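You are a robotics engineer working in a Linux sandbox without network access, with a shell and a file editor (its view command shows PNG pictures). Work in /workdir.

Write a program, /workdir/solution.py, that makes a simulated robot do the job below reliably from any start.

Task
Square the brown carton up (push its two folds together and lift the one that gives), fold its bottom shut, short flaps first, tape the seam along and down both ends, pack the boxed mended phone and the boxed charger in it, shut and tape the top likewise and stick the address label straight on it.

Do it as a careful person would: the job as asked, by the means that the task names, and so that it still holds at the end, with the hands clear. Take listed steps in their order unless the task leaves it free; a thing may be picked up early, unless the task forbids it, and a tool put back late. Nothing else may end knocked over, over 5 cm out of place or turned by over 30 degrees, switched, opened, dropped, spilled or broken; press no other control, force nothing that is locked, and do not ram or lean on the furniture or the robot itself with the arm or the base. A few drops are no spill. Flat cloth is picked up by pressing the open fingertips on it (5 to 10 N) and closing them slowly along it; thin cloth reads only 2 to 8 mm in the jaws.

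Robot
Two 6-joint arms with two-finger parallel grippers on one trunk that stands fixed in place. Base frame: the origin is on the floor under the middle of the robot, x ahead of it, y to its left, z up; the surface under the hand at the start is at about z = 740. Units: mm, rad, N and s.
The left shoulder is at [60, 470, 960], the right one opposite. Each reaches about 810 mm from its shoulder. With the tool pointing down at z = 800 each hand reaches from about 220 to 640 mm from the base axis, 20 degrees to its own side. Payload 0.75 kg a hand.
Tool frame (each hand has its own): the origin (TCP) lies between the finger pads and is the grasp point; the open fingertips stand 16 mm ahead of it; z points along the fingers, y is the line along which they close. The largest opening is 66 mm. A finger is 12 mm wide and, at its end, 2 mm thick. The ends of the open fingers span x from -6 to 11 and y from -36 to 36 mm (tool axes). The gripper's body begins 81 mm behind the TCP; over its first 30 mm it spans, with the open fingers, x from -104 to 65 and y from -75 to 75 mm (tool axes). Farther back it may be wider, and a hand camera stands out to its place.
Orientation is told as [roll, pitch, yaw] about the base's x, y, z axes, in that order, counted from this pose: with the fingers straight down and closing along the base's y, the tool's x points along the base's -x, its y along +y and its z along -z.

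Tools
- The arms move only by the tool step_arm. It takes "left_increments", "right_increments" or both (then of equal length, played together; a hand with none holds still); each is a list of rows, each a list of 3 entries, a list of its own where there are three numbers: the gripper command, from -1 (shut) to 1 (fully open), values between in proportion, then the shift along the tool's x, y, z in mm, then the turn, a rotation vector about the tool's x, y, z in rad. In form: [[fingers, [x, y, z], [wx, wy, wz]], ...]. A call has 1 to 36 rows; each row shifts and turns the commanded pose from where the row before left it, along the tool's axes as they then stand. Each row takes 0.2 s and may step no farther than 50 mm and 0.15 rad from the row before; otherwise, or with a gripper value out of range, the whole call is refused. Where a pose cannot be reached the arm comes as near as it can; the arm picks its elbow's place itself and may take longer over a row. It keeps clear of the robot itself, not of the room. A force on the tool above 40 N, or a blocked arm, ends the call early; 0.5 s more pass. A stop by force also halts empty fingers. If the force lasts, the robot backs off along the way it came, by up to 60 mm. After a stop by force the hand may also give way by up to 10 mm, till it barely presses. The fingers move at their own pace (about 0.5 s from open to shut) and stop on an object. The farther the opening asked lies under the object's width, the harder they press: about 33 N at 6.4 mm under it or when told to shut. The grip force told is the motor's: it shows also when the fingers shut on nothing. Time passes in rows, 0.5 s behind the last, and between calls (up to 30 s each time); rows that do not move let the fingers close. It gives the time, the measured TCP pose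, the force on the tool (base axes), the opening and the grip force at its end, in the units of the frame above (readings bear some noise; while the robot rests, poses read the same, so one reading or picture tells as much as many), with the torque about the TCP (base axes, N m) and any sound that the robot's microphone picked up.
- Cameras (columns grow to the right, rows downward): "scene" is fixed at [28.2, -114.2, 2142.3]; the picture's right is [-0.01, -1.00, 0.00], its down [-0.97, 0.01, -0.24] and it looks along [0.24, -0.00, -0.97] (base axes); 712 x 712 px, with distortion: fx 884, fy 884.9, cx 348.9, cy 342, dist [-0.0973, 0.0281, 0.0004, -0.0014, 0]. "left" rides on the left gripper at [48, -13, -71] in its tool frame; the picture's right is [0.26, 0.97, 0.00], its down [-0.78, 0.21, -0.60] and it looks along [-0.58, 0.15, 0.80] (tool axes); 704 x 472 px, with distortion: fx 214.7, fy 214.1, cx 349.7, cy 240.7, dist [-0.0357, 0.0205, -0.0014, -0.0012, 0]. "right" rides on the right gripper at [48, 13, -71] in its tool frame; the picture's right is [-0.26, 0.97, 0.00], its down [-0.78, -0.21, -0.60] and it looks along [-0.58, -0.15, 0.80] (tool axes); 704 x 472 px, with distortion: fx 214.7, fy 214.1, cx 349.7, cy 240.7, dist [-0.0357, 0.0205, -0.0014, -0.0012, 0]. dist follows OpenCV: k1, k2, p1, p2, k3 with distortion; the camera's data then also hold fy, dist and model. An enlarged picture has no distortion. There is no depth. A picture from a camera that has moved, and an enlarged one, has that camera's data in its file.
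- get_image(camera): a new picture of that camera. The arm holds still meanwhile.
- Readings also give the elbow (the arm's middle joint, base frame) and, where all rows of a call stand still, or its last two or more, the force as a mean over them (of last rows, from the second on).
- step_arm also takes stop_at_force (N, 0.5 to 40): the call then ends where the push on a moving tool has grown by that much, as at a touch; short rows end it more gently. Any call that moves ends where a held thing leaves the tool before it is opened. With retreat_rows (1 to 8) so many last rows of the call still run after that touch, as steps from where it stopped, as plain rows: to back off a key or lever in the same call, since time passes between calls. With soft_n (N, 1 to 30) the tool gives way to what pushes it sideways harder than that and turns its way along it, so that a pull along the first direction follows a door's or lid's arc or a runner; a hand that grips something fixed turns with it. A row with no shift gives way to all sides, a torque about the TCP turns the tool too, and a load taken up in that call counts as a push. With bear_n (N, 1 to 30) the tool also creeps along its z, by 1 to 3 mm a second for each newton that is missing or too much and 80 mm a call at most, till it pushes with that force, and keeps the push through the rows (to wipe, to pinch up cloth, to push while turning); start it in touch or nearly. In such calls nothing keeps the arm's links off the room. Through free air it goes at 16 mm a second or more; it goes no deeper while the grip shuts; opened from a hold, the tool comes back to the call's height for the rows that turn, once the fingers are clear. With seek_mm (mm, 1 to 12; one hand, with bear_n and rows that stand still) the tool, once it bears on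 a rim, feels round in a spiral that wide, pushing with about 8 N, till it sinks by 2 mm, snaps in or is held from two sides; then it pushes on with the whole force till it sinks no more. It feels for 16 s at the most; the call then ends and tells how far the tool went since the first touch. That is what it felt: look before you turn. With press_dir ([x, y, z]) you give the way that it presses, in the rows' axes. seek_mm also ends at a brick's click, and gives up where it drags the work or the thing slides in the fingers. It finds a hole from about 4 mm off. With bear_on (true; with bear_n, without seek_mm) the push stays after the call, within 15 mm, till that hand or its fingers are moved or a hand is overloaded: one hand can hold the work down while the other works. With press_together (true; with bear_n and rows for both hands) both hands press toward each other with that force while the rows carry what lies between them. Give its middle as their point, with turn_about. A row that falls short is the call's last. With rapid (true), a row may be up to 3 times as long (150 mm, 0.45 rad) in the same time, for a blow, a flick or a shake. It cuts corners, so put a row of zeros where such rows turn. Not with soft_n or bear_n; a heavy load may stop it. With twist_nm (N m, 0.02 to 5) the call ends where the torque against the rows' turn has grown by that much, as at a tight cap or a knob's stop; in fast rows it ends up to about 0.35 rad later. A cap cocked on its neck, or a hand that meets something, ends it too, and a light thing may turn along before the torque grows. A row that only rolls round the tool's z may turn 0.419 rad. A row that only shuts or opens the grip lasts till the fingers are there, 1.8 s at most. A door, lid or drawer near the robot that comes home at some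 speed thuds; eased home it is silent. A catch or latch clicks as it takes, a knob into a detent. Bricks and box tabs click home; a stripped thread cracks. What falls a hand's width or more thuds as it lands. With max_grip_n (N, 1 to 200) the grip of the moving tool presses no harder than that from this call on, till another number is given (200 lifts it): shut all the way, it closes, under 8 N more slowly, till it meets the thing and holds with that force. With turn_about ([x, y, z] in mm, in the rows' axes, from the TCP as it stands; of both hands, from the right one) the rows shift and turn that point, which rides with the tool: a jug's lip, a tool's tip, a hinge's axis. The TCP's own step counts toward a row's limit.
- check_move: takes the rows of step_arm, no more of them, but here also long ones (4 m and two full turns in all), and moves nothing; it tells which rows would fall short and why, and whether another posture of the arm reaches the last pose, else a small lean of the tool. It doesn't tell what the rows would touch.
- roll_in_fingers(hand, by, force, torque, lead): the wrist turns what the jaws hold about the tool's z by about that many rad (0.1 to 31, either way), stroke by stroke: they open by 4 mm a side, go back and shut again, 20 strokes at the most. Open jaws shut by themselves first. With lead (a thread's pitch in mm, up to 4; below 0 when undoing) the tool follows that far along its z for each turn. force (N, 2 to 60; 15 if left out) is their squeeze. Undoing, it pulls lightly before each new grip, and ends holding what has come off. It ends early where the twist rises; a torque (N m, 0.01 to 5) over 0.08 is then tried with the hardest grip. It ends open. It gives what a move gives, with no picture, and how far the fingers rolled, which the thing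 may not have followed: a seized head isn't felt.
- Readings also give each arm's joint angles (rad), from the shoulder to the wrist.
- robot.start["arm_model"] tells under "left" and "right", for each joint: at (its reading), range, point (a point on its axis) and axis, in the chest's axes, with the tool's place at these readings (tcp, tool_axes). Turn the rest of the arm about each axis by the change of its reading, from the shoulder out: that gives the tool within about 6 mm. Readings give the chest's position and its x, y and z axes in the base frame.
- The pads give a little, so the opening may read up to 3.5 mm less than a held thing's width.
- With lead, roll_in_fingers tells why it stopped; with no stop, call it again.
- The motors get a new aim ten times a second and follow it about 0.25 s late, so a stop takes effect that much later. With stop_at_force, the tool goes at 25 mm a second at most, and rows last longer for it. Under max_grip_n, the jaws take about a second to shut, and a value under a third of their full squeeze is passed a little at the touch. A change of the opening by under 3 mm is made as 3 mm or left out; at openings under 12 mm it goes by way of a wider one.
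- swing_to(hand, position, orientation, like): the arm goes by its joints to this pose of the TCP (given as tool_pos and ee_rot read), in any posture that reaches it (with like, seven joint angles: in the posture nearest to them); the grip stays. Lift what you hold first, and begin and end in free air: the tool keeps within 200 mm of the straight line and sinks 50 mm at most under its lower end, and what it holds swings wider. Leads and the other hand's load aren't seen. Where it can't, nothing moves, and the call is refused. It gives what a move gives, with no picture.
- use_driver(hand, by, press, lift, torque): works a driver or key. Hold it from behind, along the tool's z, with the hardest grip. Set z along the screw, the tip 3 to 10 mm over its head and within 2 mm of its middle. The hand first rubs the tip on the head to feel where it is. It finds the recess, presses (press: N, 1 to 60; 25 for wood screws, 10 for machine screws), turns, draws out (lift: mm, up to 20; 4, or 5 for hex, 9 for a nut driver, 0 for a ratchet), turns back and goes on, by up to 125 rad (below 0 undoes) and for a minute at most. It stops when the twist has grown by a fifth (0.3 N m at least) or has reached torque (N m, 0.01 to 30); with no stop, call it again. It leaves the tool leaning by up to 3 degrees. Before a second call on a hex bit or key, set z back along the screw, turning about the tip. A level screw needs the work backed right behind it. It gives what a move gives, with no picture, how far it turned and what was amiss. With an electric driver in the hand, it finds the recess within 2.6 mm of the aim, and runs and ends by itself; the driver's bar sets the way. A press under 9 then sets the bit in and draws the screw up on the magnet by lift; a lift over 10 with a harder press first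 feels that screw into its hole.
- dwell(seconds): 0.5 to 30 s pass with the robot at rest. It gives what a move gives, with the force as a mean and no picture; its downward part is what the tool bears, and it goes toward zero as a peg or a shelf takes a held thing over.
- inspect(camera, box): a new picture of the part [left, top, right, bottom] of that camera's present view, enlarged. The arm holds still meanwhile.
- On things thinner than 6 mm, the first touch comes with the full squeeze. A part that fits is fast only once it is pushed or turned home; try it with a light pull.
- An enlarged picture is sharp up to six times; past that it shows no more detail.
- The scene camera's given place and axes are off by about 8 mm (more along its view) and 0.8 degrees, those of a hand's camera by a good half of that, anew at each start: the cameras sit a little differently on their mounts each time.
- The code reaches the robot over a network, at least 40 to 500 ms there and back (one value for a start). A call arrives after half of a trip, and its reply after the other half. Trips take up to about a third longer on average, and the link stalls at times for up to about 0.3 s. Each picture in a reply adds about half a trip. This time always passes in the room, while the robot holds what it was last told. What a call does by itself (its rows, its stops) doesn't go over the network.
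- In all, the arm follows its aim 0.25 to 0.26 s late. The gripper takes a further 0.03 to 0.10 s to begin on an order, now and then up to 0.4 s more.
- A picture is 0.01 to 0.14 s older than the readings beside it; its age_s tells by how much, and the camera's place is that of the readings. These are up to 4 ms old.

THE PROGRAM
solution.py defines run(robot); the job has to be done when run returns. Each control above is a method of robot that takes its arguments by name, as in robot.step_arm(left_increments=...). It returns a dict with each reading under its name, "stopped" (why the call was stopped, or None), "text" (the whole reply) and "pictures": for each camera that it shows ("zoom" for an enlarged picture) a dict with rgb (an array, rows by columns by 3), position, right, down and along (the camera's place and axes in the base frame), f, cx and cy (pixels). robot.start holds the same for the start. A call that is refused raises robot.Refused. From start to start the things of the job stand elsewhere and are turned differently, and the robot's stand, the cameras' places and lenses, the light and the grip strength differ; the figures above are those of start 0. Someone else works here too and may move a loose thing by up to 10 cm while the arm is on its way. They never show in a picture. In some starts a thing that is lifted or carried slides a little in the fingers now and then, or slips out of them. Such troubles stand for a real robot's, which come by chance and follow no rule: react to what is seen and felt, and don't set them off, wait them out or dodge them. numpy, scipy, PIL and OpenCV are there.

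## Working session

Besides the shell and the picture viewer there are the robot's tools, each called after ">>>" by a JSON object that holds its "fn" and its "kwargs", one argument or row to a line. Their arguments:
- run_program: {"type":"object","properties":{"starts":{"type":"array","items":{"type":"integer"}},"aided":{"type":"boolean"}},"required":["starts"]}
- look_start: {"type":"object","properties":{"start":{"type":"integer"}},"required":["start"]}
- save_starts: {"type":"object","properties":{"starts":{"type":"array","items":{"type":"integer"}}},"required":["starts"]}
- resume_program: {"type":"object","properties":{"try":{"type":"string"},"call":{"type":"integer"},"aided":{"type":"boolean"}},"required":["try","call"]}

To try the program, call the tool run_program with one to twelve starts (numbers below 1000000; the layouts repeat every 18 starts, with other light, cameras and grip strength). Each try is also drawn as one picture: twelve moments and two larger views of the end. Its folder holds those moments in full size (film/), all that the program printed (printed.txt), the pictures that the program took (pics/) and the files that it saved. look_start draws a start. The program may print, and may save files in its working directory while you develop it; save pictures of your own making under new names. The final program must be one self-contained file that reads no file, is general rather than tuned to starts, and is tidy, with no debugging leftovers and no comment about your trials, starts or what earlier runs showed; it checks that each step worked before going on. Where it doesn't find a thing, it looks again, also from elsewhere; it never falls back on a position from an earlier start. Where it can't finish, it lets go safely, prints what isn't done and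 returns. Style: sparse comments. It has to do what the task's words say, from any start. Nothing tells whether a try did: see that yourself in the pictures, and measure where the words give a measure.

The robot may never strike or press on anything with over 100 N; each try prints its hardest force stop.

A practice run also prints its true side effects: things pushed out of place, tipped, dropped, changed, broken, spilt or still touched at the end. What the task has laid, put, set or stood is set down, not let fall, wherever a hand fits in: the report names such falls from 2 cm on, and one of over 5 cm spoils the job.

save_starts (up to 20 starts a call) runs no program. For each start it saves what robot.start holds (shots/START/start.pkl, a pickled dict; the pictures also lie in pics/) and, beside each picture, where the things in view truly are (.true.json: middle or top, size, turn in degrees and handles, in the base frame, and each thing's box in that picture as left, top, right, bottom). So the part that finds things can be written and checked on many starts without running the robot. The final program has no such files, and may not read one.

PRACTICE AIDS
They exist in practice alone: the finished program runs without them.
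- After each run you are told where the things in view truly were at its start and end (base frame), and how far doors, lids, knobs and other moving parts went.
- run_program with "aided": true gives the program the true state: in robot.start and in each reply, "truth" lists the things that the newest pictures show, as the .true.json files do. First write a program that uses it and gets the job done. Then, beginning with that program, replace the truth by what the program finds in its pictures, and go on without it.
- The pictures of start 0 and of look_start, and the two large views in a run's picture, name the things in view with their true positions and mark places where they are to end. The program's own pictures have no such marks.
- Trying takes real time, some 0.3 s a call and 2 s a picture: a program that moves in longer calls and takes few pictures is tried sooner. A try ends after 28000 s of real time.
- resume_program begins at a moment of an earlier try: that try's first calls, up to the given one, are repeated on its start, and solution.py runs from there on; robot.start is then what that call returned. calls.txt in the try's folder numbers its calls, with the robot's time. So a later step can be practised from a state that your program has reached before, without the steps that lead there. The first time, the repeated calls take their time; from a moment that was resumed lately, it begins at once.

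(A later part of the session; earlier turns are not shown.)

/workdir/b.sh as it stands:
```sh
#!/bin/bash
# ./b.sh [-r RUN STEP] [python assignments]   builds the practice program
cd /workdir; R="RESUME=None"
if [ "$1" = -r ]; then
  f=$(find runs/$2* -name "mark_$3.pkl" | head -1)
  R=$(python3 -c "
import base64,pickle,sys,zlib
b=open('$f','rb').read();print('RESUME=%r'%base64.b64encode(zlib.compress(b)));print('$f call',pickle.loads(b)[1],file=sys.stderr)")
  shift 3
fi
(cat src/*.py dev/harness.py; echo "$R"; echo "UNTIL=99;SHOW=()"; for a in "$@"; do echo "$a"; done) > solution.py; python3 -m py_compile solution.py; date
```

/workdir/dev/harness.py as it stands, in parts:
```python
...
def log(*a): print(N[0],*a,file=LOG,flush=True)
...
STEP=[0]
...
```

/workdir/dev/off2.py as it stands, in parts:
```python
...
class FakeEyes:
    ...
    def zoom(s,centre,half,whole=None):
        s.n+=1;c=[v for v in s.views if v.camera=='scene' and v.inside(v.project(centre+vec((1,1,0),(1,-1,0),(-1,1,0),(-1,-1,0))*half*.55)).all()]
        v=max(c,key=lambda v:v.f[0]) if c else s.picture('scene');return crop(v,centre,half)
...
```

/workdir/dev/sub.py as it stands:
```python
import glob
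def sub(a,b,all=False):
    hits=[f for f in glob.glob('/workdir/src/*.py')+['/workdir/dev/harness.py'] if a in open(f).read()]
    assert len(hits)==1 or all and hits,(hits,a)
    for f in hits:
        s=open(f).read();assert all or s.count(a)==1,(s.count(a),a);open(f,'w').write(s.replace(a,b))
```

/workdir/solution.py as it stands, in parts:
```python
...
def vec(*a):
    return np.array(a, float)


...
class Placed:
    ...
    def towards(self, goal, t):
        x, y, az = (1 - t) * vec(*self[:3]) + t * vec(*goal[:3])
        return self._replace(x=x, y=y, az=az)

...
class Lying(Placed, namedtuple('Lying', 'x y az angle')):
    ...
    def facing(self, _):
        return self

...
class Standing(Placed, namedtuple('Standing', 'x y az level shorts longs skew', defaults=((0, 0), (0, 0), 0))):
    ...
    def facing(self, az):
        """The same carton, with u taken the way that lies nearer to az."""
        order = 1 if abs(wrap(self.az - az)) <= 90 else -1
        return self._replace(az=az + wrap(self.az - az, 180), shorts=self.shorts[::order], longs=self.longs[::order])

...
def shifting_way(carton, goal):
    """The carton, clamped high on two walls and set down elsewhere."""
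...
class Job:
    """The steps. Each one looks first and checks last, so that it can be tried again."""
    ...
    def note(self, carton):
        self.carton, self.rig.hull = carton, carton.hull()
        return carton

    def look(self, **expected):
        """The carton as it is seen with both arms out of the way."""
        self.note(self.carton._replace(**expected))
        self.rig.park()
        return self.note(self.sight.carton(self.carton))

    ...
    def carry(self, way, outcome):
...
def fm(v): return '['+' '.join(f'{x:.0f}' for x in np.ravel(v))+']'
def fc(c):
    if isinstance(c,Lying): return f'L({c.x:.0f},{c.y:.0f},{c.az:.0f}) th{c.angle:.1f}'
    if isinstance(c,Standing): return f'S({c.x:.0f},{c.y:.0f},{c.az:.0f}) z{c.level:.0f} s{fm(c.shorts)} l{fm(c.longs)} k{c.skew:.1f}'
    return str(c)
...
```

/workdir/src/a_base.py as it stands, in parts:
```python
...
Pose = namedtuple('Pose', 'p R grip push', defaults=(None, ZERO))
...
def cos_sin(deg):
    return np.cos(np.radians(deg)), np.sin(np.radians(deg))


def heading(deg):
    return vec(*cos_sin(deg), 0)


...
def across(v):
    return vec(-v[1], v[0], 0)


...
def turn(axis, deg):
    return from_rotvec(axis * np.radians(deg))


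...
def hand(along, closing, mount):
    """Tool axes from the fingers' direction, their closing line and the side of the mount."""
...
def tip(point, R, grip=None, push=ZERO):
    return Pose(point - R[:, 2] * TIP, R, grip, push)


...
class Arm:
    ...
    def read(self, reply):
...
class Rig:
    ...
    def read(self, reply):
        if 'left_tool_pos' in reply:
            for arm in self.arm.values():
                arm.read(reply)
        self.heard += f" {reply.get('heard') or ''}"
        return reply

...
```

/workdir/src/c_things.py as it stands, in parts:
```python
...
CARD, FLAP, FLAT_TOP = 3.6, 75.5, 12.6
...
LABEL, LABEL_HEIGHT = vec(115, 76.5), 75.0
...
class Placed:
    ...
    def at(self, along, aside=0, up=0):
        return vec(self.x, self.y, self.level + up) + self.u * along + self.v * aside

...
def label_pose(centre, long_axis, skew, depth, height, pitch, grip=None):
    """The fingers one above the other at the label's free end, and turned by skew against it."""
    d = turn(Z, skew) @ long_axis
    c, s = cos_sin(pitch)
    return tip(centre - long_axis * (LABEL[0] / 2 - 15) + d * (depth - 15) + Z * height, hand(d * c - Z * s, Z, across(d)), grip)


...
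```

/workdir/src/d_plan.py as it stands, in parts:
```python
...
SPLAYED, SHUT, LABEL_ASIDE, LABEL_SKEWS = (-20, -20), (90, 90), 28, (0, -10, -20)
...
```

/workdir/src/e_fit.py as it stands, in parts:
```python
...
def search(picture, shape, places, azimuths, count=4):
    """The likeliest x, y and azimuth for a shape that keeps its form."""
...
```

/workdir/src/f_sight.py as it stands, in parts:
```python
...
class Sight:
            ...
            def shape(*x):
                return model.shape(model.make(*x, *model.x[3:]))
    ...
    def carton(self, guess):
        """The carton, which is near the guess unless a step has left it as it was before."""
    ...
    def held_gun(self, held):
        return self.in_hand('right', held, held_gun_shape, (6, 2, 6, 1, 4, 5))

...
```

```bash
cd /workdir && python3 - <<'E'
import cv2,numpy as np,glob
ims=[]
for r in ('087_start10','087_start5','084_start14'):
    fs=sorted(glob.glob(f'runs/{r}/pics/*zoom.png'))
    big=[f for f in fs]
    k=[-4,-2] if r!='084_start14' else [-3,-1]
    col=[]
    for i in k:
        im=cv2.imread(fs[i]);h=im.shape[0];c=im[h//5:4*h//5,h//5:4*h//5] if i!=k[0] else im
        col.append(cv2.resize(c,(420,420),interpolation=cv2.INTER_CUBIC))
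    ims.append(np.vstack(col))
cv2.imwrite('pics/m.png',np.hstack(ims))
E
awk '/stick the label/,0' runs/084_start14/log.txt | cut -c1-170 | sed -n '19,38p'; grep -h "^label" runs/08*/printed.txt
```

```text
640 SEE held_label [ 0.9 -3.  -2.1] 0.2s
641 step 2 t1477 l[324 -130 934] e[-0 -1 1] F[-0 -2 2] Ty0.00 g0.0  
642 step 13 t1481 l[325 -129 862] e[0 -0 4] F[-2 10 5] Ty-0.08 g0.0  
643 step 1 t1482 r[215 -578 1142] e[-1 1 -2] F[0 0 0] Ty0.08 g27.0  
644 step 22 t1488 r[424 -132 916] e[3 0 1] F[-5 -4 0] Ty0.09 g27.0  
646 step 2 t1490 r[422 -132 870] e[1 -0 1] F[2 -0 3] Ty0.16 g27.0  
647 step 2 t1491 r[422 -132 870] e[1 0 5] F[1 -4 20] Ty0.35 g27.4  
648 step 1 t1493 l[325 -130 864] e[1 -1 3] F[2 -10 -4] Ty0.03 g12.9  
649 dwel 0 t1495 l[325 -130 864] e[0 -1 3] F[2 -9 -4] Ty0.02 g12.9 r[422 -132 870] e[1 0 5] F[1 -2 19] Ty0.37 g27.4  
650 step 8 t1498 l[289 -120 866] e[-1 1 -2] F[1 -9 -3] Ty0.12 g12.9  
651 step 3 t1499 l[252 -111 920] e[0 1 -2] F[0 -10 -2] Ty0.03 g12.9  
652 step 2 t1501 r[421 -133 886] e[-0 -1 1] F[-1 -1 -3] Ty-0.05 g27.0  
653 step 3 t1502 r[381 -132 870] e[-0 2 1] F[2 -0 5] Ty0.07 g27.0  
654 step 2 t1504 r[381 -132 870] e[0 2 5] F[0 -3 19] Ty0.16 g26.6  
655 step 2 t1506 r[381 -133 886] e[-0 1 1] F[-1 -0 -4] Ty-0.06 g27.0  
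656 step 3 t1507 r[342 -136 870] e[1 -0 1] F[2 1 2] Ty0.11 g27.0  
657 step 2 t1508 r[342 -136 870] e[1 -0 5] F[-0 -4 20] Ty-0.03 g26.2  
658 step 2 t1510 r[341 -134 925] e[-1 2 0] F[-1 -0 -2] Ty-0.06 g27.0  
659 step 11 t1513 l[234 231 1072] e[-2 0 1] F[1 -4 1] Ty-0.04 g12.9  
660 step 14 t1517 l[407 339 1314] e[-2 2 3] F[1 -1 -3] Ty-0.05 g12.9  
label [-3 26 4] skew 1.0 0
label [2 35 2] skew 4.0 0
label [-2 26 2] skew 1.0 0
label [-1 27 2] skew 0.0 0
label [-1 23 4] skew 1.0 6
label [1 25 2] skew 0.0 0
label [2 25 2] skew 3.0 0
label [1 24 2] skew 1.0 0
label [0 25 2] skew -1.0 0
label [-3 26 2] skew 1.0 0
label [-3 24 6] skew 1.0 7
label [-7 27 2] skew 1.0 0
label [-2 26 2] skew -0.0 0
label [-1 26 2] skew 0.0 0
```

View /workdir/pics/m.png

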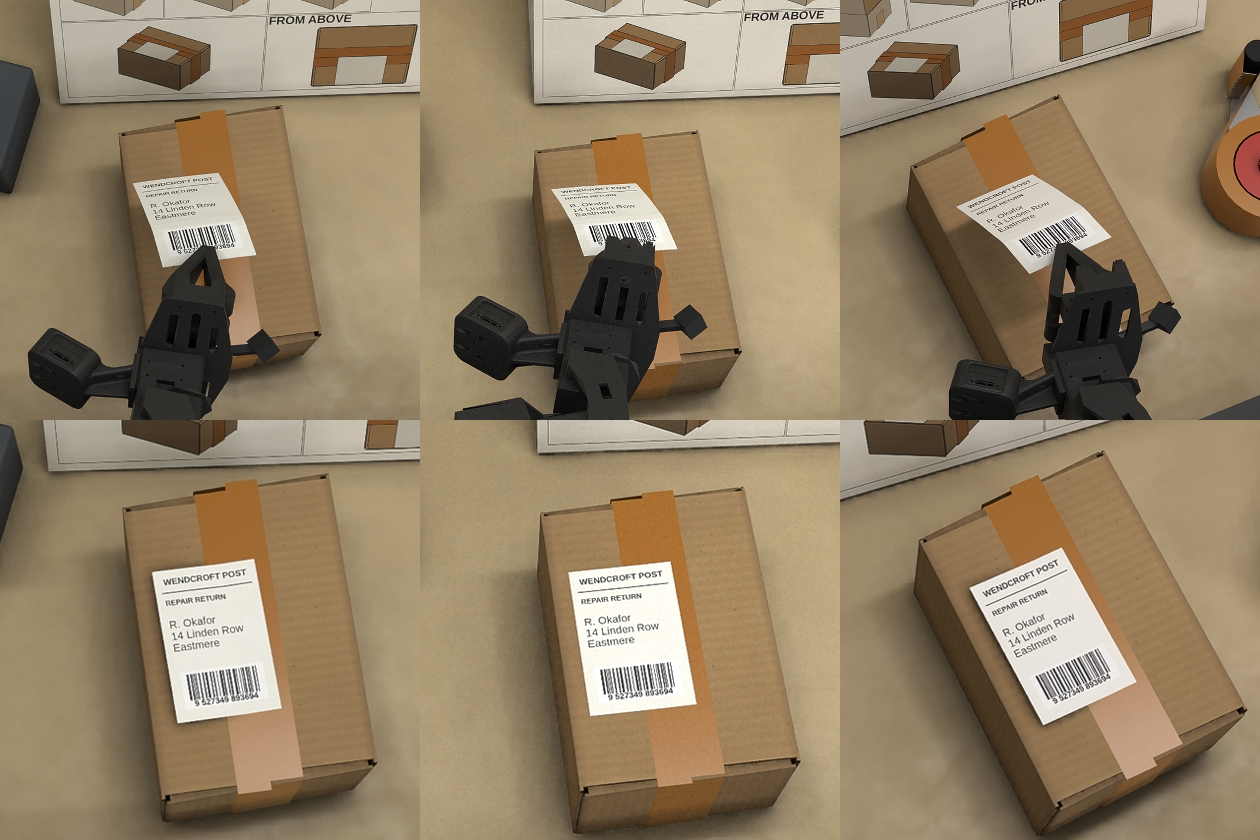

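```bash
cd /workdir && python3 - <<'E'
import sys;sys.path.insert(0,'dev')
from sub import sub
sub("""    c, s = cos_sin(pitch)
    return tip(centre - long_axis * (LABEL[0] / 2 - 15) + d * (depth - 15) + Z * height, hand(d * c - Z * s, Z, across(d)), grip)
""","""    R = turn(across(long_axis), pitch) @ hand(d, Z, across(d))
    return tip(centre - long_axis * (LABEL[0] / 2 - 15) + d * (depth - 15) + Z * height, R, grip)
""")
sub("""            axis = heading(carton.az - skew / 5 - slid[2])  # held askew, the label turns a little as it lies down
            return label_pose(carton.at(-slid[0], LABEL_ASIDE - slid[1], CARD), axis, skew, depth, height, 24, grip)
""","""            return label_pose(carton.at(-slid[0], LABEL_ASIDE - slid[1], CARD), heading(carton.az - slid[2]), skew, depth, height, 24, grip)
""")
E
./b.sh -r 087_start10 18; for s in 3 5; do awk '/held thing left/{f=1} f{print; if(++n>32) exit}' runs/087_start$s/log.txt | cut -c1-150; echo; done
```

```text
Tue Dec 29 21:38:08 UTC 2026
297 step 4 t617 r[489 -408 894] e[23 -12 -27] F[1 -0 -0] Ty0.01 g0.0  stopped in row 4 (right hand): the held thing left the tool; the commanded pose 
297 FAILED stopped in row 4 (right hand): the held thing left the tool; the commanded pose is now the measured one check:332<play:360<play:2383<follow
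298 step 11 t620 l[385 -86 1057] e[2 3 43] F[-6 8 -4] Ty-0.05 g65.9  
300 step 9 t623 r[489 -408 973] e[-0 1 -1] F[6 -2 -2] Ty-0.06 g0.0  
301 step 29 t630 l[214 581 1128] e[-12 8 -11] F[3 2 3] Ty-0.13 g65.9  
303 step 14 t635 r[226 -572 1141] e[-1 -1 0] F[3 1 4] Ty0.14 g0.0  
305 SEE carton S(401,-152,-4) z916 s[90 90] l[90 90] k1.8 sc0.55 err[2 1 0] true k2.0 0.2s
305 SEE taped True 0.0s
305 DONE S(401,-152,-4) z916 s[90 90] l[90 90] k1.8
305 ==== STEP 8 put the tape gun back
308 SEE gun [560 -354 769] -21 n1 t0 sc0.63 true[557 -357 769] -21 tilt0 5.9s
309 step 1 t644 r[226 -571 1140] e[-1 -0 -1] F[-2 -0 -1] Ty-0.10 g55.9  
310 step 16 t648 r[464 -336 851] e[2 -1 2] F[-3 -2 1] Ty0.12 g55.9  
312 SEE confirm gun[61] 0.1s
313 step 6 t651 r[461 -336 769] e[-1 -0 -0] F[2 1 2] Ty0.13 g55.9  
314 step 1 t654 r[460 -336 766] e[-3 -0 -3] F[-3 -1 4] Ty-0.01 g21.9  
315 step 36 t662 r[512 -406 1063] e[-1 -0 -4] F[-8 -2 -7] Ty-0.04 g21.9  
316 step 36 t670 r[271 -474 858] e[-1 -1 -0] F[0 1 2] Ty-0.07 g22.1  
317 step 18 t674 r[384 -455 769] e[-1 -1 -0] F[2 2 3] Ty0.03 g21.9  
318 step 1 t675 r[382 -455 767] e[-3 -1 -2] F[1 1 3] Ty0.16 g55.9  
319 step 3 t676 r[386 -456 849] e[1 -1 -0] F[-0 0 -3] Ty-0.14 g55.9  
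320 step 11 t679 r[227 -569 1143] e[0 1 2] F[1 -0 -2] Ty-0.10 g55.9  
324 SEE gun [482 -420 769] 9 n1 t0 sc0.67 true[479 -423 769] 9 tilt0 4.2s
324 DONE S(401,-152,-4) z916 s[90 90] l[90 90] k1.8
324 ==== STEP 9 turn it over
327 SEE carton S(401,-151,-4) z916 s[90 90] l[90 90] k1.9 sc0.54 err[2 1 0] true k2.0 2.9s
330 SEE carton S(401,-152,-4) z916 s[90 90] l[90 90] k1.9 sc0.55 err[2 1 0] true k2.0 2.9s
331 step 1 t694 l[227 571 1138] e[-0 -1 -2] F[1 -1 1] Ty0.02 g42.9  
332 step 23 t700 l[408 -36 905] e[0 0 0] F[-5 5 2] Ty0.02 g42.9  
334 step 1 t702 r[227 -570 1139] e[-1 1 -1] F[1 1 2] Ty0.16 g42.9  
335 step 19 t706 r[392 -267 903] e[-1 -0 -1] F[1 0 1] Ty-0.02 g42.9  
337 SEE confirm carton[54] 0.1s
338 step 3 t709 l[406 -47 864] e[-1 -0 -0] F[-4 4 2] Ty0.00 g42.9 r[394 -257 864] e[0 -1 -1] F[-4 0 3] Ty-0.01 g42.9  

217 step 15 t473 r[395 -467 873] e[36 42 113] F[-0 0 -1] Ty-0.02 g0.0  stopped in row 15 (right hand): the held thing left the tool; the commanded pos
217 FAILED stopped in row 15 (right hand): the held thing left the tool; the commanded pose is now the measured one check:332<play:360<play:2383<follo
218 step 10 t476 l[324 -133 1055] e[-2 -1 41] F[-5 10 -5] Ty-0.08 g65.8  
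220 step 9 t479 r[394 -467 954] e[-1 0 1] F[5 -2 -2] Ty-0.04 g0.0  
221 step 35 t486 l[228 580 1134] e[3 6 -8] F[3 3 4] Ty-0.11 g65.8  
223 step 13 t490 r[221 -573 1140] e[-0 0 1] F[2 0 4] Ty0.13 g0.0  
227 SEE gun [476 -354 769] -62 n1 t0 sc0.63 true[473 -352 769] -62 tilt0 3.8s
228 step 1 t496 r[220 -573 1139] e[-1 0 -0] F[-2 1 -1] Ty-0.10 g55.4  
229 step 16 t500 r[415 -275 849] e[1 -0 -0] F[-5 -2 1] Ty0.14 g55.4  
231 SEE confirm gun[50] 0.1s
232 step 6 t503 r[414 -275 768] e[-1 -0 -1] F[1 0 2] Ty0.13 g55.4  
233 step 1 t504 r[412 -275 767] e[-2 -0 -2] F[-2 -1 4] Ty-0.11 g21.8  
234 step 36 t512 r[460 -348 1064] e[1 -1 -4] F[-7 -2 -9] Ty0.02 g21.8  
235 step 36 t520 r[358 -497 972] e[2 -3 4] F[4 -1 3] Ty-0.07 g22.0  
236 step 21 t525 r[283 -508 769] e[0 -2 0] F[3 -0 1] Ty-0.05 g22.0  
237 step 1 t526 r[282 -508 769] e[-1 -1 -0] F[3 -0 3] Ty0.16 g56.0  
238 step 3 t527 r[284 -509 849] e[1 -2 -0] F[-1 -0 -4] Ty-0.12 g56.0  
239 step 9 t530 r[220 -574 1140] e[-1 -1 0] F[0 0 -3] Ty-0.12 g56.0  
241 SEE gun [381 -473 769] 9 n1 t0 sc0.68 true[380 -473 769] 10 tilt0 0.1s
244 SEE carton S(377,-134,0) z916 s[95 95] l[54 53] k1.1 sc0.64 err[4 -2 -1] true k1.8 5.9s
245 step 35 t544 l[324 -127 994] e[1 -1 2] F[-4 9 -2] Ty-0.01 g65.8  
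247 SEE confirm carton[70] 0.1s
248 step 8 t548 l[324 -125 935] e[0 1 1] F[-0 0 17] Ty-0.29 g65.5  
249 step 1 t549 r[220 -573 1138] e[-1 1 -2] F[-1 -0 -2] Ty-0.13 g65.8  
250 step 10 t551 r[342 -496 849] e[-1 0 0] F[2 -1 2] Ty0.14 g65.8  
252 SEE confirm gun[61] 0.1s
253 step 6 t554 r[342 -495 769] e[-1 1 -0] F[2 0 3] Ty0.15 g65.8  
254 step 1 t555 r[342 -496 768] e[-1 0 -1] F[4 -1 6] Ty0.30 g21.8  
255 step 15 t559 r[383 -468 873] e[-2 -1 -2] F[1 -1 -2] Ty0.03 g21.8  
256 step 20 t564 r[404 -368 1103] e[-0 -0 -5] F[-0 -1 -8] Ty0.17 g21.8  
257 SEE held_gun [-1 0 2 0 -0 0] sc0.66 true[-1 -1 2 0 0 0] roller err[1 -3 1] 0.5s
258 step 4 t566 r[503 -293 1136] e[-3 0 -1] F[-7 0 -5] Ty0.09 g21.8  
259 step 4 t567 r[557 -171 1159] e[-1 0 -1] F[-9 -2 -6] Ty0.09 g21.8  
runs/087_start10/mark_18.pkl call 590
```

```bash
cd /workdir && python3 - <<'E'
import sys;sys.path.insert(0,'dev')
from sub import sub
sub("""            for side in sides:
                arm = self.arm[side]
                arm.command, arm.aim, arm.q_aim = None, Pose(arm.p, arm.R, arm.aim.grip), arm.q
""","""            for side, arm in self.arm.items():
                if side in sides or arm.aim.push.any():
                    arm.command, arm.aim, arm.q_aim = None, Pose(arm.p, arm.R, arm.aim.grip), arm.q
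""")
E
./b.sh -r 087_start10 18; tail -3 runs/087_start10/calls.txt; grep -n "" runs/087_start10/calls.txt | sed -n '588,592p'
```

```text
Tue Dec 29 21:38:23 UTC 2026
635 1204.9 s inspect
636 1205.2 s inspect
637 1205.5 s inspect
588:588 1135.2 s step_arm
589:589 1136.0 s swing_to
590:590 1136.1 s inspect
591:591 1136.4 s inspect
592:592 1136.7 s inspectruns/087_start10/mark_18.pkl call 590
```

>>> {"fn": "resume_program", "kwargs": {
  "try": "runs/087_start10",
  "call": 590,
  "aided": true
}}

```text
start 10: the program ran to its end; ended at 1206 s after 47 calls; force stops 0; side effects: none; picture: runs/088_start10/film.png
truly, at the start (base frame, mm): brown carton middle [277.0, -137.0, 742.0], turned -93.0 degrees; boxed mended phone middle [286.0, 149.0, 765.0], turned 159.0 degrees; brown carton inside top [232.0, -135.0, 818.0], turned -93.0 degrees; boxed charger middle [272.0, 44.0, 755.0], turned -8.0 degrees; address label middle [485.0, 119.0, 815.0], turned -108.0 degrees; label feeder middle [510.0, 111.0, 777.0], turned -108.0 degrees; brown carton left top flap middle [364.0, -106.0, 748.0], turned to 0.0 degrees (shut 90.0, open 0.0); brown carton left wall middle [279.0, -102.0, 748.0], turned to 2.0 degrees (shut 90.0, open 0.0); brown carton front top flap middle [366.0, -141.0, 742.0], turned to 0.0 degrees (shut 90.0, open 0.0); brown carton left bottom flap middle [194.0, -98.0, 748.0], turned to 0.0 degrees (shut 90.0, open 0.0); brown carton back top flap middle [359.0, -291.0, 751.0], turned to 0.0 degrees (shut 90.0, open 0.0); brown carton back wall middle [270.0, -287.0, 751.0], turned to 178.0 degrees (shut 90.0, open 0.0); brown carton front bottom flap middle [188.0, -133.0, 742.0], turned to 0.0 degrees (shut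 90.0, open 0.0); brown carton back bottom flap middle [181.0, -283.0, 751.0], turned to 0.0 degrees (shut 90.0, open 0.0); leaflet middle [619.0, -195.0, 873.0], turned -89.0 degrees; grey caddy middle [341.0, 390.0, 764.0], turned -90.0 degrees
truly, at the end (base frame, mm): brown carton middle [373.0, -209.0, 792.0], turned -175.0 degrees; boxed mended phone middle [381.0, -130.0, 771.0], turned 93.0 degrees; brown carton inside top [366.0, -132.0, 748.0], turned -175.0 degrees; boxed charger middle [326.0, -136.0, 762.0], turned -84.0 degrees; address label middle [357.0, -106.0, 845.0], turned -84.0 degrees; red dust blower middle [400.0, 555.0, 800.0], turned -90.0 degrees; orange press pad middle [265.0, -704.0, 767.0], turned -90.0 degrees; red tape gun middle [336.0, -519.0, 769.0], turned 10.0 degrees; press pad rest middle [265.0, -704.0, 752.0], turned -90.0 degrees; blue spray bottle middle [480.0, 550.0, 799.0], turned -90.0 degrees; cracked black glass middle [274.0, -808.0, 768.0], turned -90.0 degrees; bare display middle [258.0, -808.0, 766.0], turned -90.0 degrees
truly, parts that move: brown carton left top flap turns from 90 (shut) to 0 (open) degrees: 0 at the start, 0 to 153.3 on the way, 93 at the end; brown carton left wall turns from 90 (shut) to 0 (open) degrees: 2 at the start, 2 to 135 on the way, 87.5 at the end; brown carton front top flap turns from 90 (shut) to 0 (open) degrees: 0 at the start, -48.2 to 90.4 on the way, 90.2 at the end; brown carton left bottom flap turns from 90 (shut) to 0 (open) degrees: 0 at the start, 0 to 154.9 on the way, 89.7 at the end; brown carton back top flap turns from 90 (shut) to 0 (open) degrees: 0 at the start, -41 to 90.4 on the way, 90.4 at the end; brown carton back wall turns from 90 (shut) to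 0 (open) degrees: 178 at the start, 45 to 178 on the way, 92.5 at the end; brown carton front bottom flap turns from 90 (shut) to 0 (open) degrees: 0 at the start, -0.8 to 90.4 on the way, 90 at the end; brown carton back bottom flap turns from 90 (shut) to 0 (open) degrees: 0 at the start, -0.3 to 90.4 on the way, 90 at the end
label [-4 27 2] skew 1.0 0
calls 637 cpu 2
```

```bash
cd /workdir && python3 - <<'E'
import cv2,glob,json
im=cv2.imread('runs/087_start5/pics/041_zoom.png') 
fs=sorted(glob.glob('runs/087_start5/pics/*zoom.png'))[:6];print(fs)
im=cv2.imread(fs[3]);cv2.imwrite('pics/m.png',cv2.resize(im,None,fx=1.4,fy=1.4,interpolation=cv2.INTER_CUBIC))
E
cat dev/tapelog.py; awk '/tape the top/,/stick the label/' runs/087_start5/log.txt | cut -c1-130 | sed -n '14,75p'
```

```text
['runs/087_start5/pics/002_zoom.png', 'runs/087_start5/pics/003_zoom.png', 'runs/087_start5/pics/038_zoom.png', 'runs/087_start5/pics/040_zoom.png', 'runs/087_start5/pics/041_zoom.png', 'runs/087_start5/pics/043_zoom.png']
import re,sys,glob
for d in sys.argv[1:]:
  for run in sorted(glob.glob(f'/workdir/runs/{d}')):
    txt=open(run+'/log.txt').read()
    for step in (7,16):
        m=re.search(rf'STEP {step} .*?(?===== STEP|\Z)',txt,re.S)
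        if not m: continue
        parts=re.split(r'SEE held_gun.*\n',m.group(0).split('FAILED')[-1] if 'SEE taped' in m.group(0).split('FAILED')[-1] else m.group(0))
        out=[]
        for k,ax in ((2,0),(3,2),(4,0)):
            if k>=len(parts): break
            rows=re.findall(r'r\[.*?\] e\[(.*?)\] F\[.*?\] Ty(\S+) g\S+ ?(.*)',parts[k])
            if k==4: rows=rows[:8]
            if k==3: rows=rows[:15]
            out.append(''.join(f"{int(e.split()[ax]):d}{'r' if 'rip' in h else ''}{'S' if 'snap' in h else ''} " for e,t,h in rows))
        print(run.split('start')[-1].rjust(2),step,'| '.join(out))
529 step 15 t1072 r[392 -464 873] e[-2 0 -2] F[2 -1 -1] Ty0.07 g21.8  
530 step 20 t1077 r[414 -364 1103] e[-1 -0 -5] F[-1 -1 -8] Ty0.12 g21.8  
531 SEE held_gun [-2 0 2 0 -0 0] sc0.66 true[-3 -1 2 0 0 0] roller err[0 -2 0] 0.4s
532 step 4 t1079 r[519 -283 1110] e[-2 1 -2] F[-7 -1 -4] Ty0.08 g21.8  
533 step 4 t1080 r[571 -152 1092] e[-3 -0 -1] F[-10 -2 -4] Ty0.07 g21.8  
534 step 3 t1081 r[571 -151 1001] e[-3 1 -1] F[1 -0 -3] Ty0.06 g21.8  
536 SEE held_gun [-3 -0 2 0 -1 0] sc0.64 true[-3 -2 3 0 1 0] roller err[3 -4 0] 0.4s
537 step 3 t1084 r[558 -152 978] e[-2 1 1] F[7 1 -6] Ty0.11 g21.8  
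538 SEE held_gun [-3 0 2 -0 -1 -0] sc0.64 true[-3 -2 2 0 0 0] roller err[4 -3 -0] 0.4s
539 step 3 t1085 r[550 -153 978] e[0 1 1] F[9 2 -7] Ty0.02 g21.8  
540 step 2 t1086 r[546 -153 977] e[1 2 -1] F[11 2 -7] Ty-0.34 g21.8  
541 step 1 t1087 r[545 -153 977] e[2 2 -2] F[11 2 -8] Ty-0.59 g22.3  
542 step 1 t1088 r[546 -153 977] e[2 2 -1] F[9 2 -8] Ty-0.58 g22.9  
543 step 1 t1089 r[546 -153 977] e[4 1 -2] F[10 1 -7] Ty-0.73 g23.5  
544 step 1 t1089 r[547 -153 977] e[5 1 -2] F[9 2 -7] Ty-0.78 g24.4 rip 
545 step 1 t1090 r[547 -153 978] e[6 2 -3] F[13 2 -8] Ty-0.83 g25.2  
546 step 1 t1091 r[547 -153 978] e[6 1 -3] F[7 1 -6] Ty-0.86 g26.1  
547 step 1 t1092 r[547 -153 978] e[8 1 -4] F[8 1 -7] Ty-1.03 g27.0  
548 step 4 t1093 r[548 -153 992] e[6 -0 -5] F[4 1 -8] Ty-0.82 g27.3 snap, rip 
549 step 4 t1094 r[548 -153 1007] e[6 -0 -5] F[3 0 -8] Ty-0.75 g27.3 rip 
550 step 3 t1096 r[547 -153 1020] e[6 -1 -5] F[4 0 -9] Ty-0.78 g27.3 rip 
551 step 4 t1097 r[550 -152 1018] e[-2 0 -3] F[-8 -1 -3] Ty-0.05 g23.5  
552 step 4 t1098 r[553 -153 1034] e[-0 -1 2] F[0 0 -7] Ty0.08 g21.8  
553 step 4 t1100 r[553 -154 1055] e[1 -1 1] F[-1 0 -8] Ty0.08 g21.8  
554 step 4 t1101 r[531 -153 1055] e[1 1 1] F[9 1 -6] Ty0.08 g21.8  
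555 SEE held_gun [-10 0 1 -0 2 -1] sc0.61 true[-12 -2 2 -0 3 -0] roller err[3 -4 1] 0.4s
556 step 2 t1102 r[531 -152 1050] e[-2 1 -0] F[0 -0 0] Ty0.28 g21.8 rip 
557 step 1 t1103 r[531 -152 1050] e[-2 0 -0] F[1 0 -0] Ty0.26 g21.8  
558 step 4 t1105 r[511 -154 1050] e[0 1 -0] F[7 1 2] Ty0.19 g21.8 rip 
559 step 1 t1106 r[505 -154 1051] e[2 1 -0] F[7 2 2] Ty0.17 g21.8  
560 step 4 t1107 r[484 -155 1051] e[1 -0 -0] F[6 1 3] Ty0.16 g21.8 rip 
561 step 1 t1108 r[478 -156 1051] e[1 -1 0] F[7 1 2] Ty0.15 g21.8  
562 step 4 t1109 r[457 -156 1051] e[2 -0 -0] F[7 1 3] Ty0.14 g21.8 rip 
563 step 1 t1110 r[450 -156 1051] e[0 -0 -0] F[6 0 2] Ty0.09 g21.8 rip 
564 step 25 t1115 l[367 -89 862] e[-1 3 1] F[-2 6 20] Ty-0.63 g65.5  
565 step 1 t1116 r[449 -156 1051] e[-1 -0 -0] F[5 1 3] Ty0.19 g21.8  
566 step 4 t1118 r[428 -157 1052] e[2 -0 0] F[6 1 1] Ty0.04 g21.8  
567 step 3 t1119 r[411 -158 1053] e[2 -0 0] F[7 1 2] Ty0.07 g21.8 rip 
568 step 4 t1120 r[388 -159 1053] e[4 -0 0] F[6 0 3] Ty-0.04 g21.8 rip 
569 step 3 t1121 r[370 -159 1053] e[3 -0 0] F[6 2 2] Ty-0.10 g21.8  
570 step 4 t1122 r[349 -160 1052] e[3 -1 -0] F[6 1 1] Ty-0.14 g21.8 rip 
571 step 2 t1124 r[337 -160 1052] e[3 -0 -0] F[6 2 1] Ty-0.17 g21.8 rip 
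572 step 4 t1125 r[316 -160 1051] e[4 -1 -0] F[5 2 1] Ty-0.17 g21.8  
573 step 2 t1126 r[305 -161 1051] e[4 -0 -0] F[5 1 1] Ty-0.21 g21.8 rip 
574 step 4 t1127 r[284 -162 1050] e[4 -1 -0] F[4 1 2] Ty-0.25 g21.8 rip 
575 step 2 t1128 r[273 -162 1050] e[4 -1 -0] F[5 1 2] Ty-0.12 g21.8  
576 step 4 t1130 r[252 -163 1048] e[4 -1 -0] F[5 1 2] Ty-0.31 g21.8 rip 
577 step 1 t1130 r[246 -163 1048] e[5 -1 0] F[5 2 2] Ty-0.28 g21.8  
578 step 4 t1132 r[233 -164 1049] e[-1 -0 0] F[5 2 -6] Ty0.21 g21.8  
579 step 4 t1133 r[215 -164 1043] e[-2 1 0] F[4 1 -7] Ty0.22 g21.8  
580 step 4 t1134 r[197 -164 1037] e[-1 0 1] F[4 2 -6] Ty0.26 g21.8  
581 step 4 t1136 r[180 -165 1030] e[-2 1 -0] F[5 2 -7] Ty0.27 g21.8  
582 step 4 t1137 r[162 -166 1023] e[-1 0 -1] F[4 4 -7] Ty0.28 g21.8  
583 step 4 t1139 r[147 -166 1008] e[-3 -0 -5] F[1 1 0] Ty0.29 g21.8  
584 step 4 t1140 r[134 -167 995] e[-2 0 -5] F[1 0 0] Ty0.31 g21.8  
585 step 4 t1141 r[120 -168 980] e[-2 -1 -6] F[1 2 -0] Ty0.34 g21.8  
586 step 4 t1143 r[107 -169 968] e[-2 -2 -5] F[1 2 1] Ty0.36 g21.8  
587 step 1 t1144 r[103 -168 964] e[-2 -1 -5] F[0 1 0] Ty0.35 g21.8  
588 step 3 t1145 r[101 -169 942] e[-2 -3 -5] F[2 0 1] Ty0.31 g21.8  
589 SEE held_gun [-10 -0 1 -0 2 0] sc0.69 true[-8 -1 -0 0 3 0] roller err[3 -1 0] 0.4s
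590 step 3 t1146 r[108 -167 946] e[-2 -0 -0] F[-3 -2 -4] Ty0.31 g21.8  
591 step 2 t1147 r[110 -166 947] e[-2 2 0] F[-5 -4 -1] Ty0.49 g21.8  
```

View /workdir/pics/m.png

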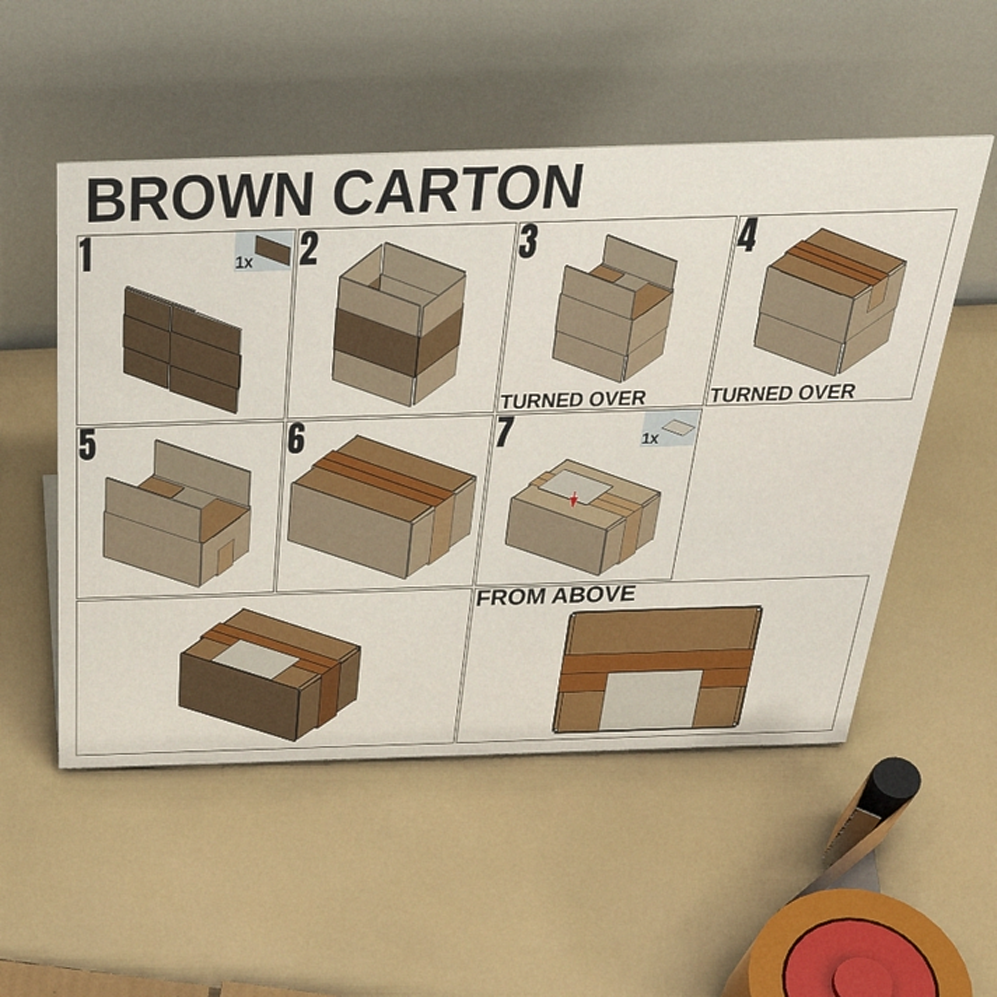

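```bash
cd /workdir && cat > dev/tapelog.py <<'E'
import re,sys,glob
for d in sys.argv[1:]:
  for run in sorted(glob.glob(f'/workdir/runs/{d}')):
    txt=open(run+'/log.txt').read()
    for name in ('tape the bottom','tape the top'):
        m=re.search(rf'STEP \d+ {name}.*?(?===== STEP|\Z)',txt,re.S)
        if not m: continue
        for tr in re.split('FAILED.*\n',m.group(0)):
            parts=re.split(r'SEE held_gun.*\n',tr);out=[]
            for k in (3,4,5):
                if k>=len(parts): break
                rows=re.findall(r'r\[.*?\] e\[(.*?)\] F\[.*?\] Ty(\S+) g\S+ ?(.*)',parts[k])
                out.append(''.join(('S' if 'snap' in h else '')+('r' if 'rip' in h else '' if 'snap' in h else '.') for e,t,h in rows).rstrip('.'))
            if out: print(run.split('/')[-1].replace('_start',' ').ljust(8),name[9:12],' | '.join(o.ljust(w) for o,w in zip(out,(14,28,0))))
E
python3 dev/tapelog.py '084*' '087*' '083*'
```

```text
084 12   bot .......rrr     | r.r.r.r...rr.r.rrr.r         | ..r..r....S
084 12   top ..r....rr      | r.r.rrr..r.rr.rr.r.r         | ....r..rSr...S
084 14   bot ......rrr      | r.r.r.r...r.rr.rrr.r         | ..r..r....S
084 14   top ..r...Srrr     | r.r.rrr..r.r.rrr.r.r         | ..r.rSr..S
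084 15   bot ........rrr    | r.r.r.r...rr.r.rr.rr         | .r....rr..S
084 15   top ...r....Srrr   | r.r.r.rr.r.r.r.rrr.r         | .r.....Sr..S
084 16   bot ..........rrr  | r.r.r.rr..rr.r.rr.rr         | .r......rr...S
084 16   top ......r..Srrr  | r.r.rrr..r.r.rrr.r.r         | ......r..r..S
084 2    bot ..........rrr  | r.r.r.r...r.rr.rrr.r         | ....r...r...S
084 2    top .....r...Srrr  | r.r.rrr..r.r.rr.rr.r         | ..r.....rSr..S
084 4    bot ........rrr    | r.r.r.r...r.rr.rr.rr         | .r.....rr...S
084 4    top ...r.....Srrr  | r.r.rrr..r.r.rrr.r.r         | ...r...rr...S
087 0    bot .....rrr       | r.r.r.r.r.rr.r.rr.rr         | .r...r..S
087 0    top ..r...Srrr     | r.r.rrr..r.rr.rr.r.r         | ...r..Sr..S
087 10   bot .....rr        | r.r.r.r...r.rr.rr.rr         | .r..r...S
087 10   top ..r..Srr       | r.r.rrr..r.r.rr.rr.r         | .r...Sr..S
087 17   bot ......rrr      | r.r.r.r...r.rr.rr.rr         | .r....r...S
087 17   top ..r..Srrr      | r.r.rrr..r.r.rrr.r.r         | .r...rSr...S
087 3    bot ......r.r      | r.r.r.rr..rr.rr.rr.r         | ..r..rr...S
087 3    top ..r....Sr.r    | r.r.rrr..r.r.rrr.r.r         | ..r.r.rr...S
087 5    bot .........rrr   | r.r.r.r...r.rr.rr.rr         | ..r.....r..S
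087 5    top .....r...Srrr  | r.r.r.rr..rr.rr.rr.r         | ..r.....rSr...STraceback (most recent call last):
  File "/workdir/dev/tapelog.py", line 4, in <module>
    txt=open(run+'/log.txt').read()
        ~~~~^^^^^^^^^^^^^^^^
FileNotFoundError: [Errno 2] No such file or directory: '/workdir/runs/083_start9/log.txt'
```

```bash
cd /workdir && cat > dev/x9.py <<'E'
_settle=Job.settle;DID=set()
def settle(self,spot,tol):
    if STEP[0] not in DID and STEP[0] in AT:
        DID.add(STEP[0]);rng=np.random.default_rng(STEP[0]+SEED);a=rng.uniform(0,360);d=heading(a)*vec(30,65,0)
        goal=spot._replace(x=spot.x+d[0],y=spot.y+d[1],az=spot.az+rng.uniform(-12,12));c=self.note(self.look().facing(spot.az));log('#### SHIFT to',fc(goal))
        self.carry(next(shifting_way(c,goal)),c.towards(goal,1));n=self.look().facing(goal.az);print(STEP[0],'off',fm([n.x-goal.x,n.y-goal.y,n.az-goal.az,n.skew-c.skew]),end=' | ');log('#### BACK')
        tol=15
    return _settle(self,spot,tol)
Job.settle=settle
E
./b.sh -r 087_start17 4 'SEED=0;AT=(4,6,7,9,10,12,13,14,16,17,18)'; cat dev/x9.py >> solution.py
```

```text
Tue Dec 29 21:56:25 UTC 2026runs/087_start17/mark_4.pkl call 166
```

>>> {"fn": "resume_program", "kwargs": {
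  "try": "runs/087_start17",
  "call": 166,
  "aided": true
}}

```text
start 17: the program ran to its end; ended at 2625 s after 997 calls; force stops 0; side effects: none; picture: runs/089_start17/film.png
truly, at the start (base frame, mm): brown carton middle [435.0, -138.0, 742.0], turned -92.0 degrees; boxed mended phone middle [252.0, 91.0, 765.0], turned -98.0 degrees; brown carton inside top [390.0, -136.0, 818.0], turned -92.0 degrees; boxed charger middle [347.0, 77.0, 755.0], turned 167.0 degrees; address label middle [523.0, 110.0, 815.0], turned -62.0 degrees; brown carton back wall middle [430.0, -288.0, 751.0], turned to 178.0 degrees (shut 90.0, open 0.0); brown carton back bottom flap middle [341.0, -285.0, 751.0], turned to 0.0 degrees (shut 90.0, open 0.0); brown carton back top flap middle [518.0, -291.0, 751.0], turned to 0.0 degrees (shut 90.0, open 0.0); brown carton front bottom flap middle [346.0, -135.0, 742.0], turned to 0.0 degrees (shut 90.0, open 0.0); brown carton left wall middle [436.0, -103.0, 748.0], turned to 2.0 degrees (shut 90.0, open 0.0); brown carton left bottom flap middle [351.0, -100.0, 748.0], turned to 0.0 degrees (shut 90.0, open 0.0); brown carton front top flap middle [523.0, -141.0, 742.0], turned to 0.0 degrees (shut 90.0, open 0.0); brown carton left top flap middle [521.0, -106.0, 748.0], turned to 0.0 degrees (shut 90.0, open 0.0); label feeder middle [546.0, 122.0, 777.0], turned -62.0 degrees; red tape gun middle [394.0, -521.0, 769.0], turned 10.0 degrees; leaflet middle [716.0, -282.0, 873.0], turned -97.0 degrees
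truly, at the end (base frame, mm): brown carton middle [391.0, -238.0, 792.0], turned -180.0 degrees; boxed mended phone middle [406.0, -165.0, 771.0], turned -93.0 degrees; boxed charger middle [347.0, -162.0, 762.0], turned 91.0 degrees; address label middle [387.0, -134.0, 845.0], turned -90.0 degrees; orange press pad middle [315.0, -704.0, 767.0], turned -90.0 degrees; red dust blower middle [450.0, 555.0, 800.0], turned -90.0 degrees; press pad rest middle [315.0, -704.0, 752.0], turned -90.0 degrees; red tape gun middle [393.0, -523.0, 769.0], turned 11.0 degrees
truly, parts that move: brown carton back wall turns from 90 (shut) to 0 (open) degrees: 178 at the start, 45 to 178 on the way, 92.5 at the end; brown carton back bottom flap turns from 90 (shut) to 0 (open) degrees: 0 at the start, 0 to 90.4 on the way, 90 at the end; brown carton back top flap turns from 90 (shut) to 0 (open) degrees: 0 at the start, -39.2 to 90.4 on the way, 90.4 at the end; brown carton front bottom flap turns from 90 (shut) to 0 (open) degrees: 0 at the start, 0 to 90.4 on the way, 90 at the end; brown carton left wall turns from 90 (shut) to 0 (open) degrees: 2 at the start, 2 to 135 on the way, 87.5 at the end; brown carton left bottom flap turns from 90 (shut) to 0 (open) degrees: 0 at the start, 0 to 154.4 on the way, 89.7 at the end; brown carton front top flap turns from 90 (shut) to 0 (open) degrees: 0 at the start, -45.3 to 90.4 on the way, 90.2 at the end; brown carton left top flap turns from 90 (shut) to 0 (open) degrees: 0 at the start, 0 to 153.5 on the way, 93 at the end
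4 off [-0 0 -1 -1] | 6 off [2 -0 -1 -0] | 7 off [3 -2 -0 0] | 9 off [3 -1 -0 0] | 10 off [2 0 -1 0] | 12 off [0 1 -1 0] | 13 off [2 -0 -2 0] |   @716 step 13 Trying again: the phone slipped out
  @729 step 13 Trying again: the phone may have been moved
14 off [2 0 -2 0] | 16 off [4 -1 -1 -0] | 17 off [4 1 -1 0] | 18 off [3 -1 -0 0] | label [-1 27 2] skew -0.0 0
calls 1163 cpu 80
```

```bash
cd /workdir
awk '$1>=700 && $1<=762' runs/089_start17/log.txt | cut -c1-170; cat runs/089_start17/printed.txt | head
```

```text
700 step 12 t1621 l[226 567 1142] e[-1 -1 2] F[-0 -1 -3] Ty-0.09 g43.2  
702 step 13 t1626 r[549 -449 1061] e[0 -0 1] F[2 -1 -3] Ty-0.06 g42.5  
704 step 12 t1631 r[224 -576 1144] e[3 -1 1] F[1 1 -3] Ty-0.11 g42.5  
706 SEE carton S(340,0,-91) z842 s[1 -0] l[-17 -21] k-2.5 sc0.67 err[2 -2 -0] true k-2.5 0.9s
706 SEE inside None 0.0s
709 SEE item phone [266 188 762] sc0.48 err[-5 10 -2 8] 0.6s
710 step 1 t1637 l[226 567 1140] e[-1 -1 -1] F[-1 -1 -0] Ty-0.07 g66.0  
711 step 17 t1641 l[273 194 852] e[1 3 -2] F[1 -1 3] Ty0.08 g66.0  
713 SEE confirm phone[42] 0.0s
714 step 6 t1645 l[272 181 797] e[0 -11 13] F[-8 -2 22] Ty0.27 g66.0  
715 step 1 t1651 l[274 176 799] e[2 -16 15] F[-6 -3 29] Ty0.30 g48.2  
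716 step 3 t1653 l[272 190 815] e[-1 -1 1] F[-1 2 -4] Ty-0.09 g9.4  
716 FAILED the phone slipped out check_grip:1850<pick:1844<pack:1928<<lambda>:1761<step:2500
717 step 1 t1654 l[272 190 816] e[-0 -2 2] F[0 -1 -2] Ty0.12 g34.0  
718 step 8 t1657 l[273 191 895] e[1 -0 0] F[-0 0 -4] Ty-0.11 g34.0  
719 step 16 t1661 l[230 567 1141] e[4 -1 1] F[1 0 -4] Ty-0.12 g34.0  
721 SEE carton S(339,0,-91) z842 s[1 -0] l[-17 -21] k-2.4 sc0.68 err[2 -2 -0] true k-2.5 0.9s
721 SEE inside None 0.0s
724 SEE item phone [266 188 762] sc0.48 err[-7 9 -2 8] 0.6s
725 step 1 t1667 l[227 569 1139] e[0 0 -2] F[1 1 1] Ty0.02 g66.0  
726 step 17 t1671 l[274 193 854] e[2 2 -1] F[1 -1 2] Ty0.10 g66.0  
729 SEE confirm phone[38 14] 0.1s
729 FAILED the phone may have been moved confirm:1669<g:2477<pick:1838<pack:1928<<lambda>:1761<step:2500
730 step 8 t1676 l[273 191 935] e[0 -1 0] F[0 0 -4] Ty-0.07 g66.0  
731 step 16 t1680 l[226 566 1142] e[-0 -2 1] F[1 0 -4] Ty-0.11 g66.0  
733 SEE carton S(339,0,-91) z842 s[1 -0] l[-17 -21] k-2.6 sc0.67 err[2 -2 -0] true k-2.5 0.9s
733 SEE inside None 0.0s
736 SEE item phone [266 188 762] sc0.48 err[-7 9 -2 8] 0.6s
737 step 17 t1689 l[273 193 854] e[1 2 0] F[0 -1 2] Ty0.04 g66.0  
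738 SEE confirm phone[] 0.0s
739 step 6 t1692 l[272 190 784] e[-1 -1 -0] F[1 -2 3] Ty0.10 g66.0  
740 step 1 t1694 l[271 191 783] e[-1 -1 -1] F[-0 -2 10] Ty0.22 g49.0  
741 step 3 t1695 l[270 192 812] e[-3 1 -2] F[-1 0 -6] Ty-0.09 g47.5  
742 step 6 t1697 l[324 244 994] e[-1 -2 -2] F[-1 -1 -6] Ty-0.11 g47.4  
743 step 8 t1700 l[277 92 1128] e[-0 -0 -1] F[-3 7 -8] Ty-0.02 g47.4  
744 step 5 t1702 l[347 18 979] e[-0 1 -3] F[-4 9 -4] Ty0.06 g47.4  
746 SEE held_item [-11 -1 5] [3 1 0] sc0.72 0.3s
747 step 2 t1705 l[334 17 976] e[-0 -1 -4] F[5 -10 -1] Ty0.16 g47.4  
748 step 6 t1707 l[334 17 913] e[-0 -1 -2] F[1 -2 0] Ty0.16 g47.4  
749 SEE held_item [0 -1 -0] [3 0 0] sc0.74 0.3s
750 step 5 t1710 l[334 18 868] e[-1 -1 -2] F[1 -2 0] Ty0.12 g47.4  
751 SEE held_item [-0 -0 -1] [1 -0 -0] sc0.71 0.3s
752 step 9 t1713 l[335 19 798] e[0 -1 2] F[1 -1 3] Ty0.54 g47.2  
753 step 1 t1715 l[335 19 797] e[1 -1 1] F[1 -2 1] Ty0.12 g61.2  
754 step 17 t1720 l[334 18 978] e[-1 -2 -1] F[0 2 -4] Ty-0.10 g61.2  
755 step 26 t1726 l[228 566 1143] e[2 -2 2] F[2 1 4] Ty-0.09 g61.2  
757 SEE carton S(336,0,-91) z842 s[1 -0] l[-17 -21] k-2.5 sc0.66 err[2 -2 -0] true k-2.5 0.9s
757 SEE inside phone [338 17 773] [70 22 25] sc0.50 err[1 -5 2 -1] along -17 0.5s
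757 DONE S(336,0,-91) z842 s[1 -0] l[-17 -21] k-2.5
757 ==== STEP 14 fold the short top flaps
758 SEE carton S(336,0,-91) z842 s[1 -0] l[-17 -21] k-2.6 sc0.66 err[2 -2 -0] true k-2.5 0.9s
758 #### SHIFT to S(355,-57,-93) z842 s[0 0] l[-20 -20] k0.0
759 step 1 t1731 l[226 568 1140] e[-1 0 -1] F[-1 0 1] Ty-0.09 g43.2  
760 step 12 t1734 l[513 514 996] e[-1 1 1] F[0 -0 3] Ty0.14 g43.2  
762 step 14 t1740 l[338 157 864] e[-1 1 -1] F[2 -2 2] Ty0.00 g43.2  
4 off [-0 0 -1 -1] | 6 off [2 -0 -1 -0] | 7 off [3 -2 -0 0] | 9 off [3 -1 -0 0] | 10 off [2 0 -1 0] | 12 off [0 1 -1 0] | 13 off [2 -0 -2 0] |   @716 step 13 Trying again: the phone slipped out
  @729 step 13 Trying again: the phone may have been moved
14 off [2 0 -2 0] | 16 off [4 -1 -1 -0] | 17 off [4 1 -1 0] | 18 off [3 -1 -0 0] | label [-1 27 2] skew -0.0 0
calls 1163 cpu 80
```

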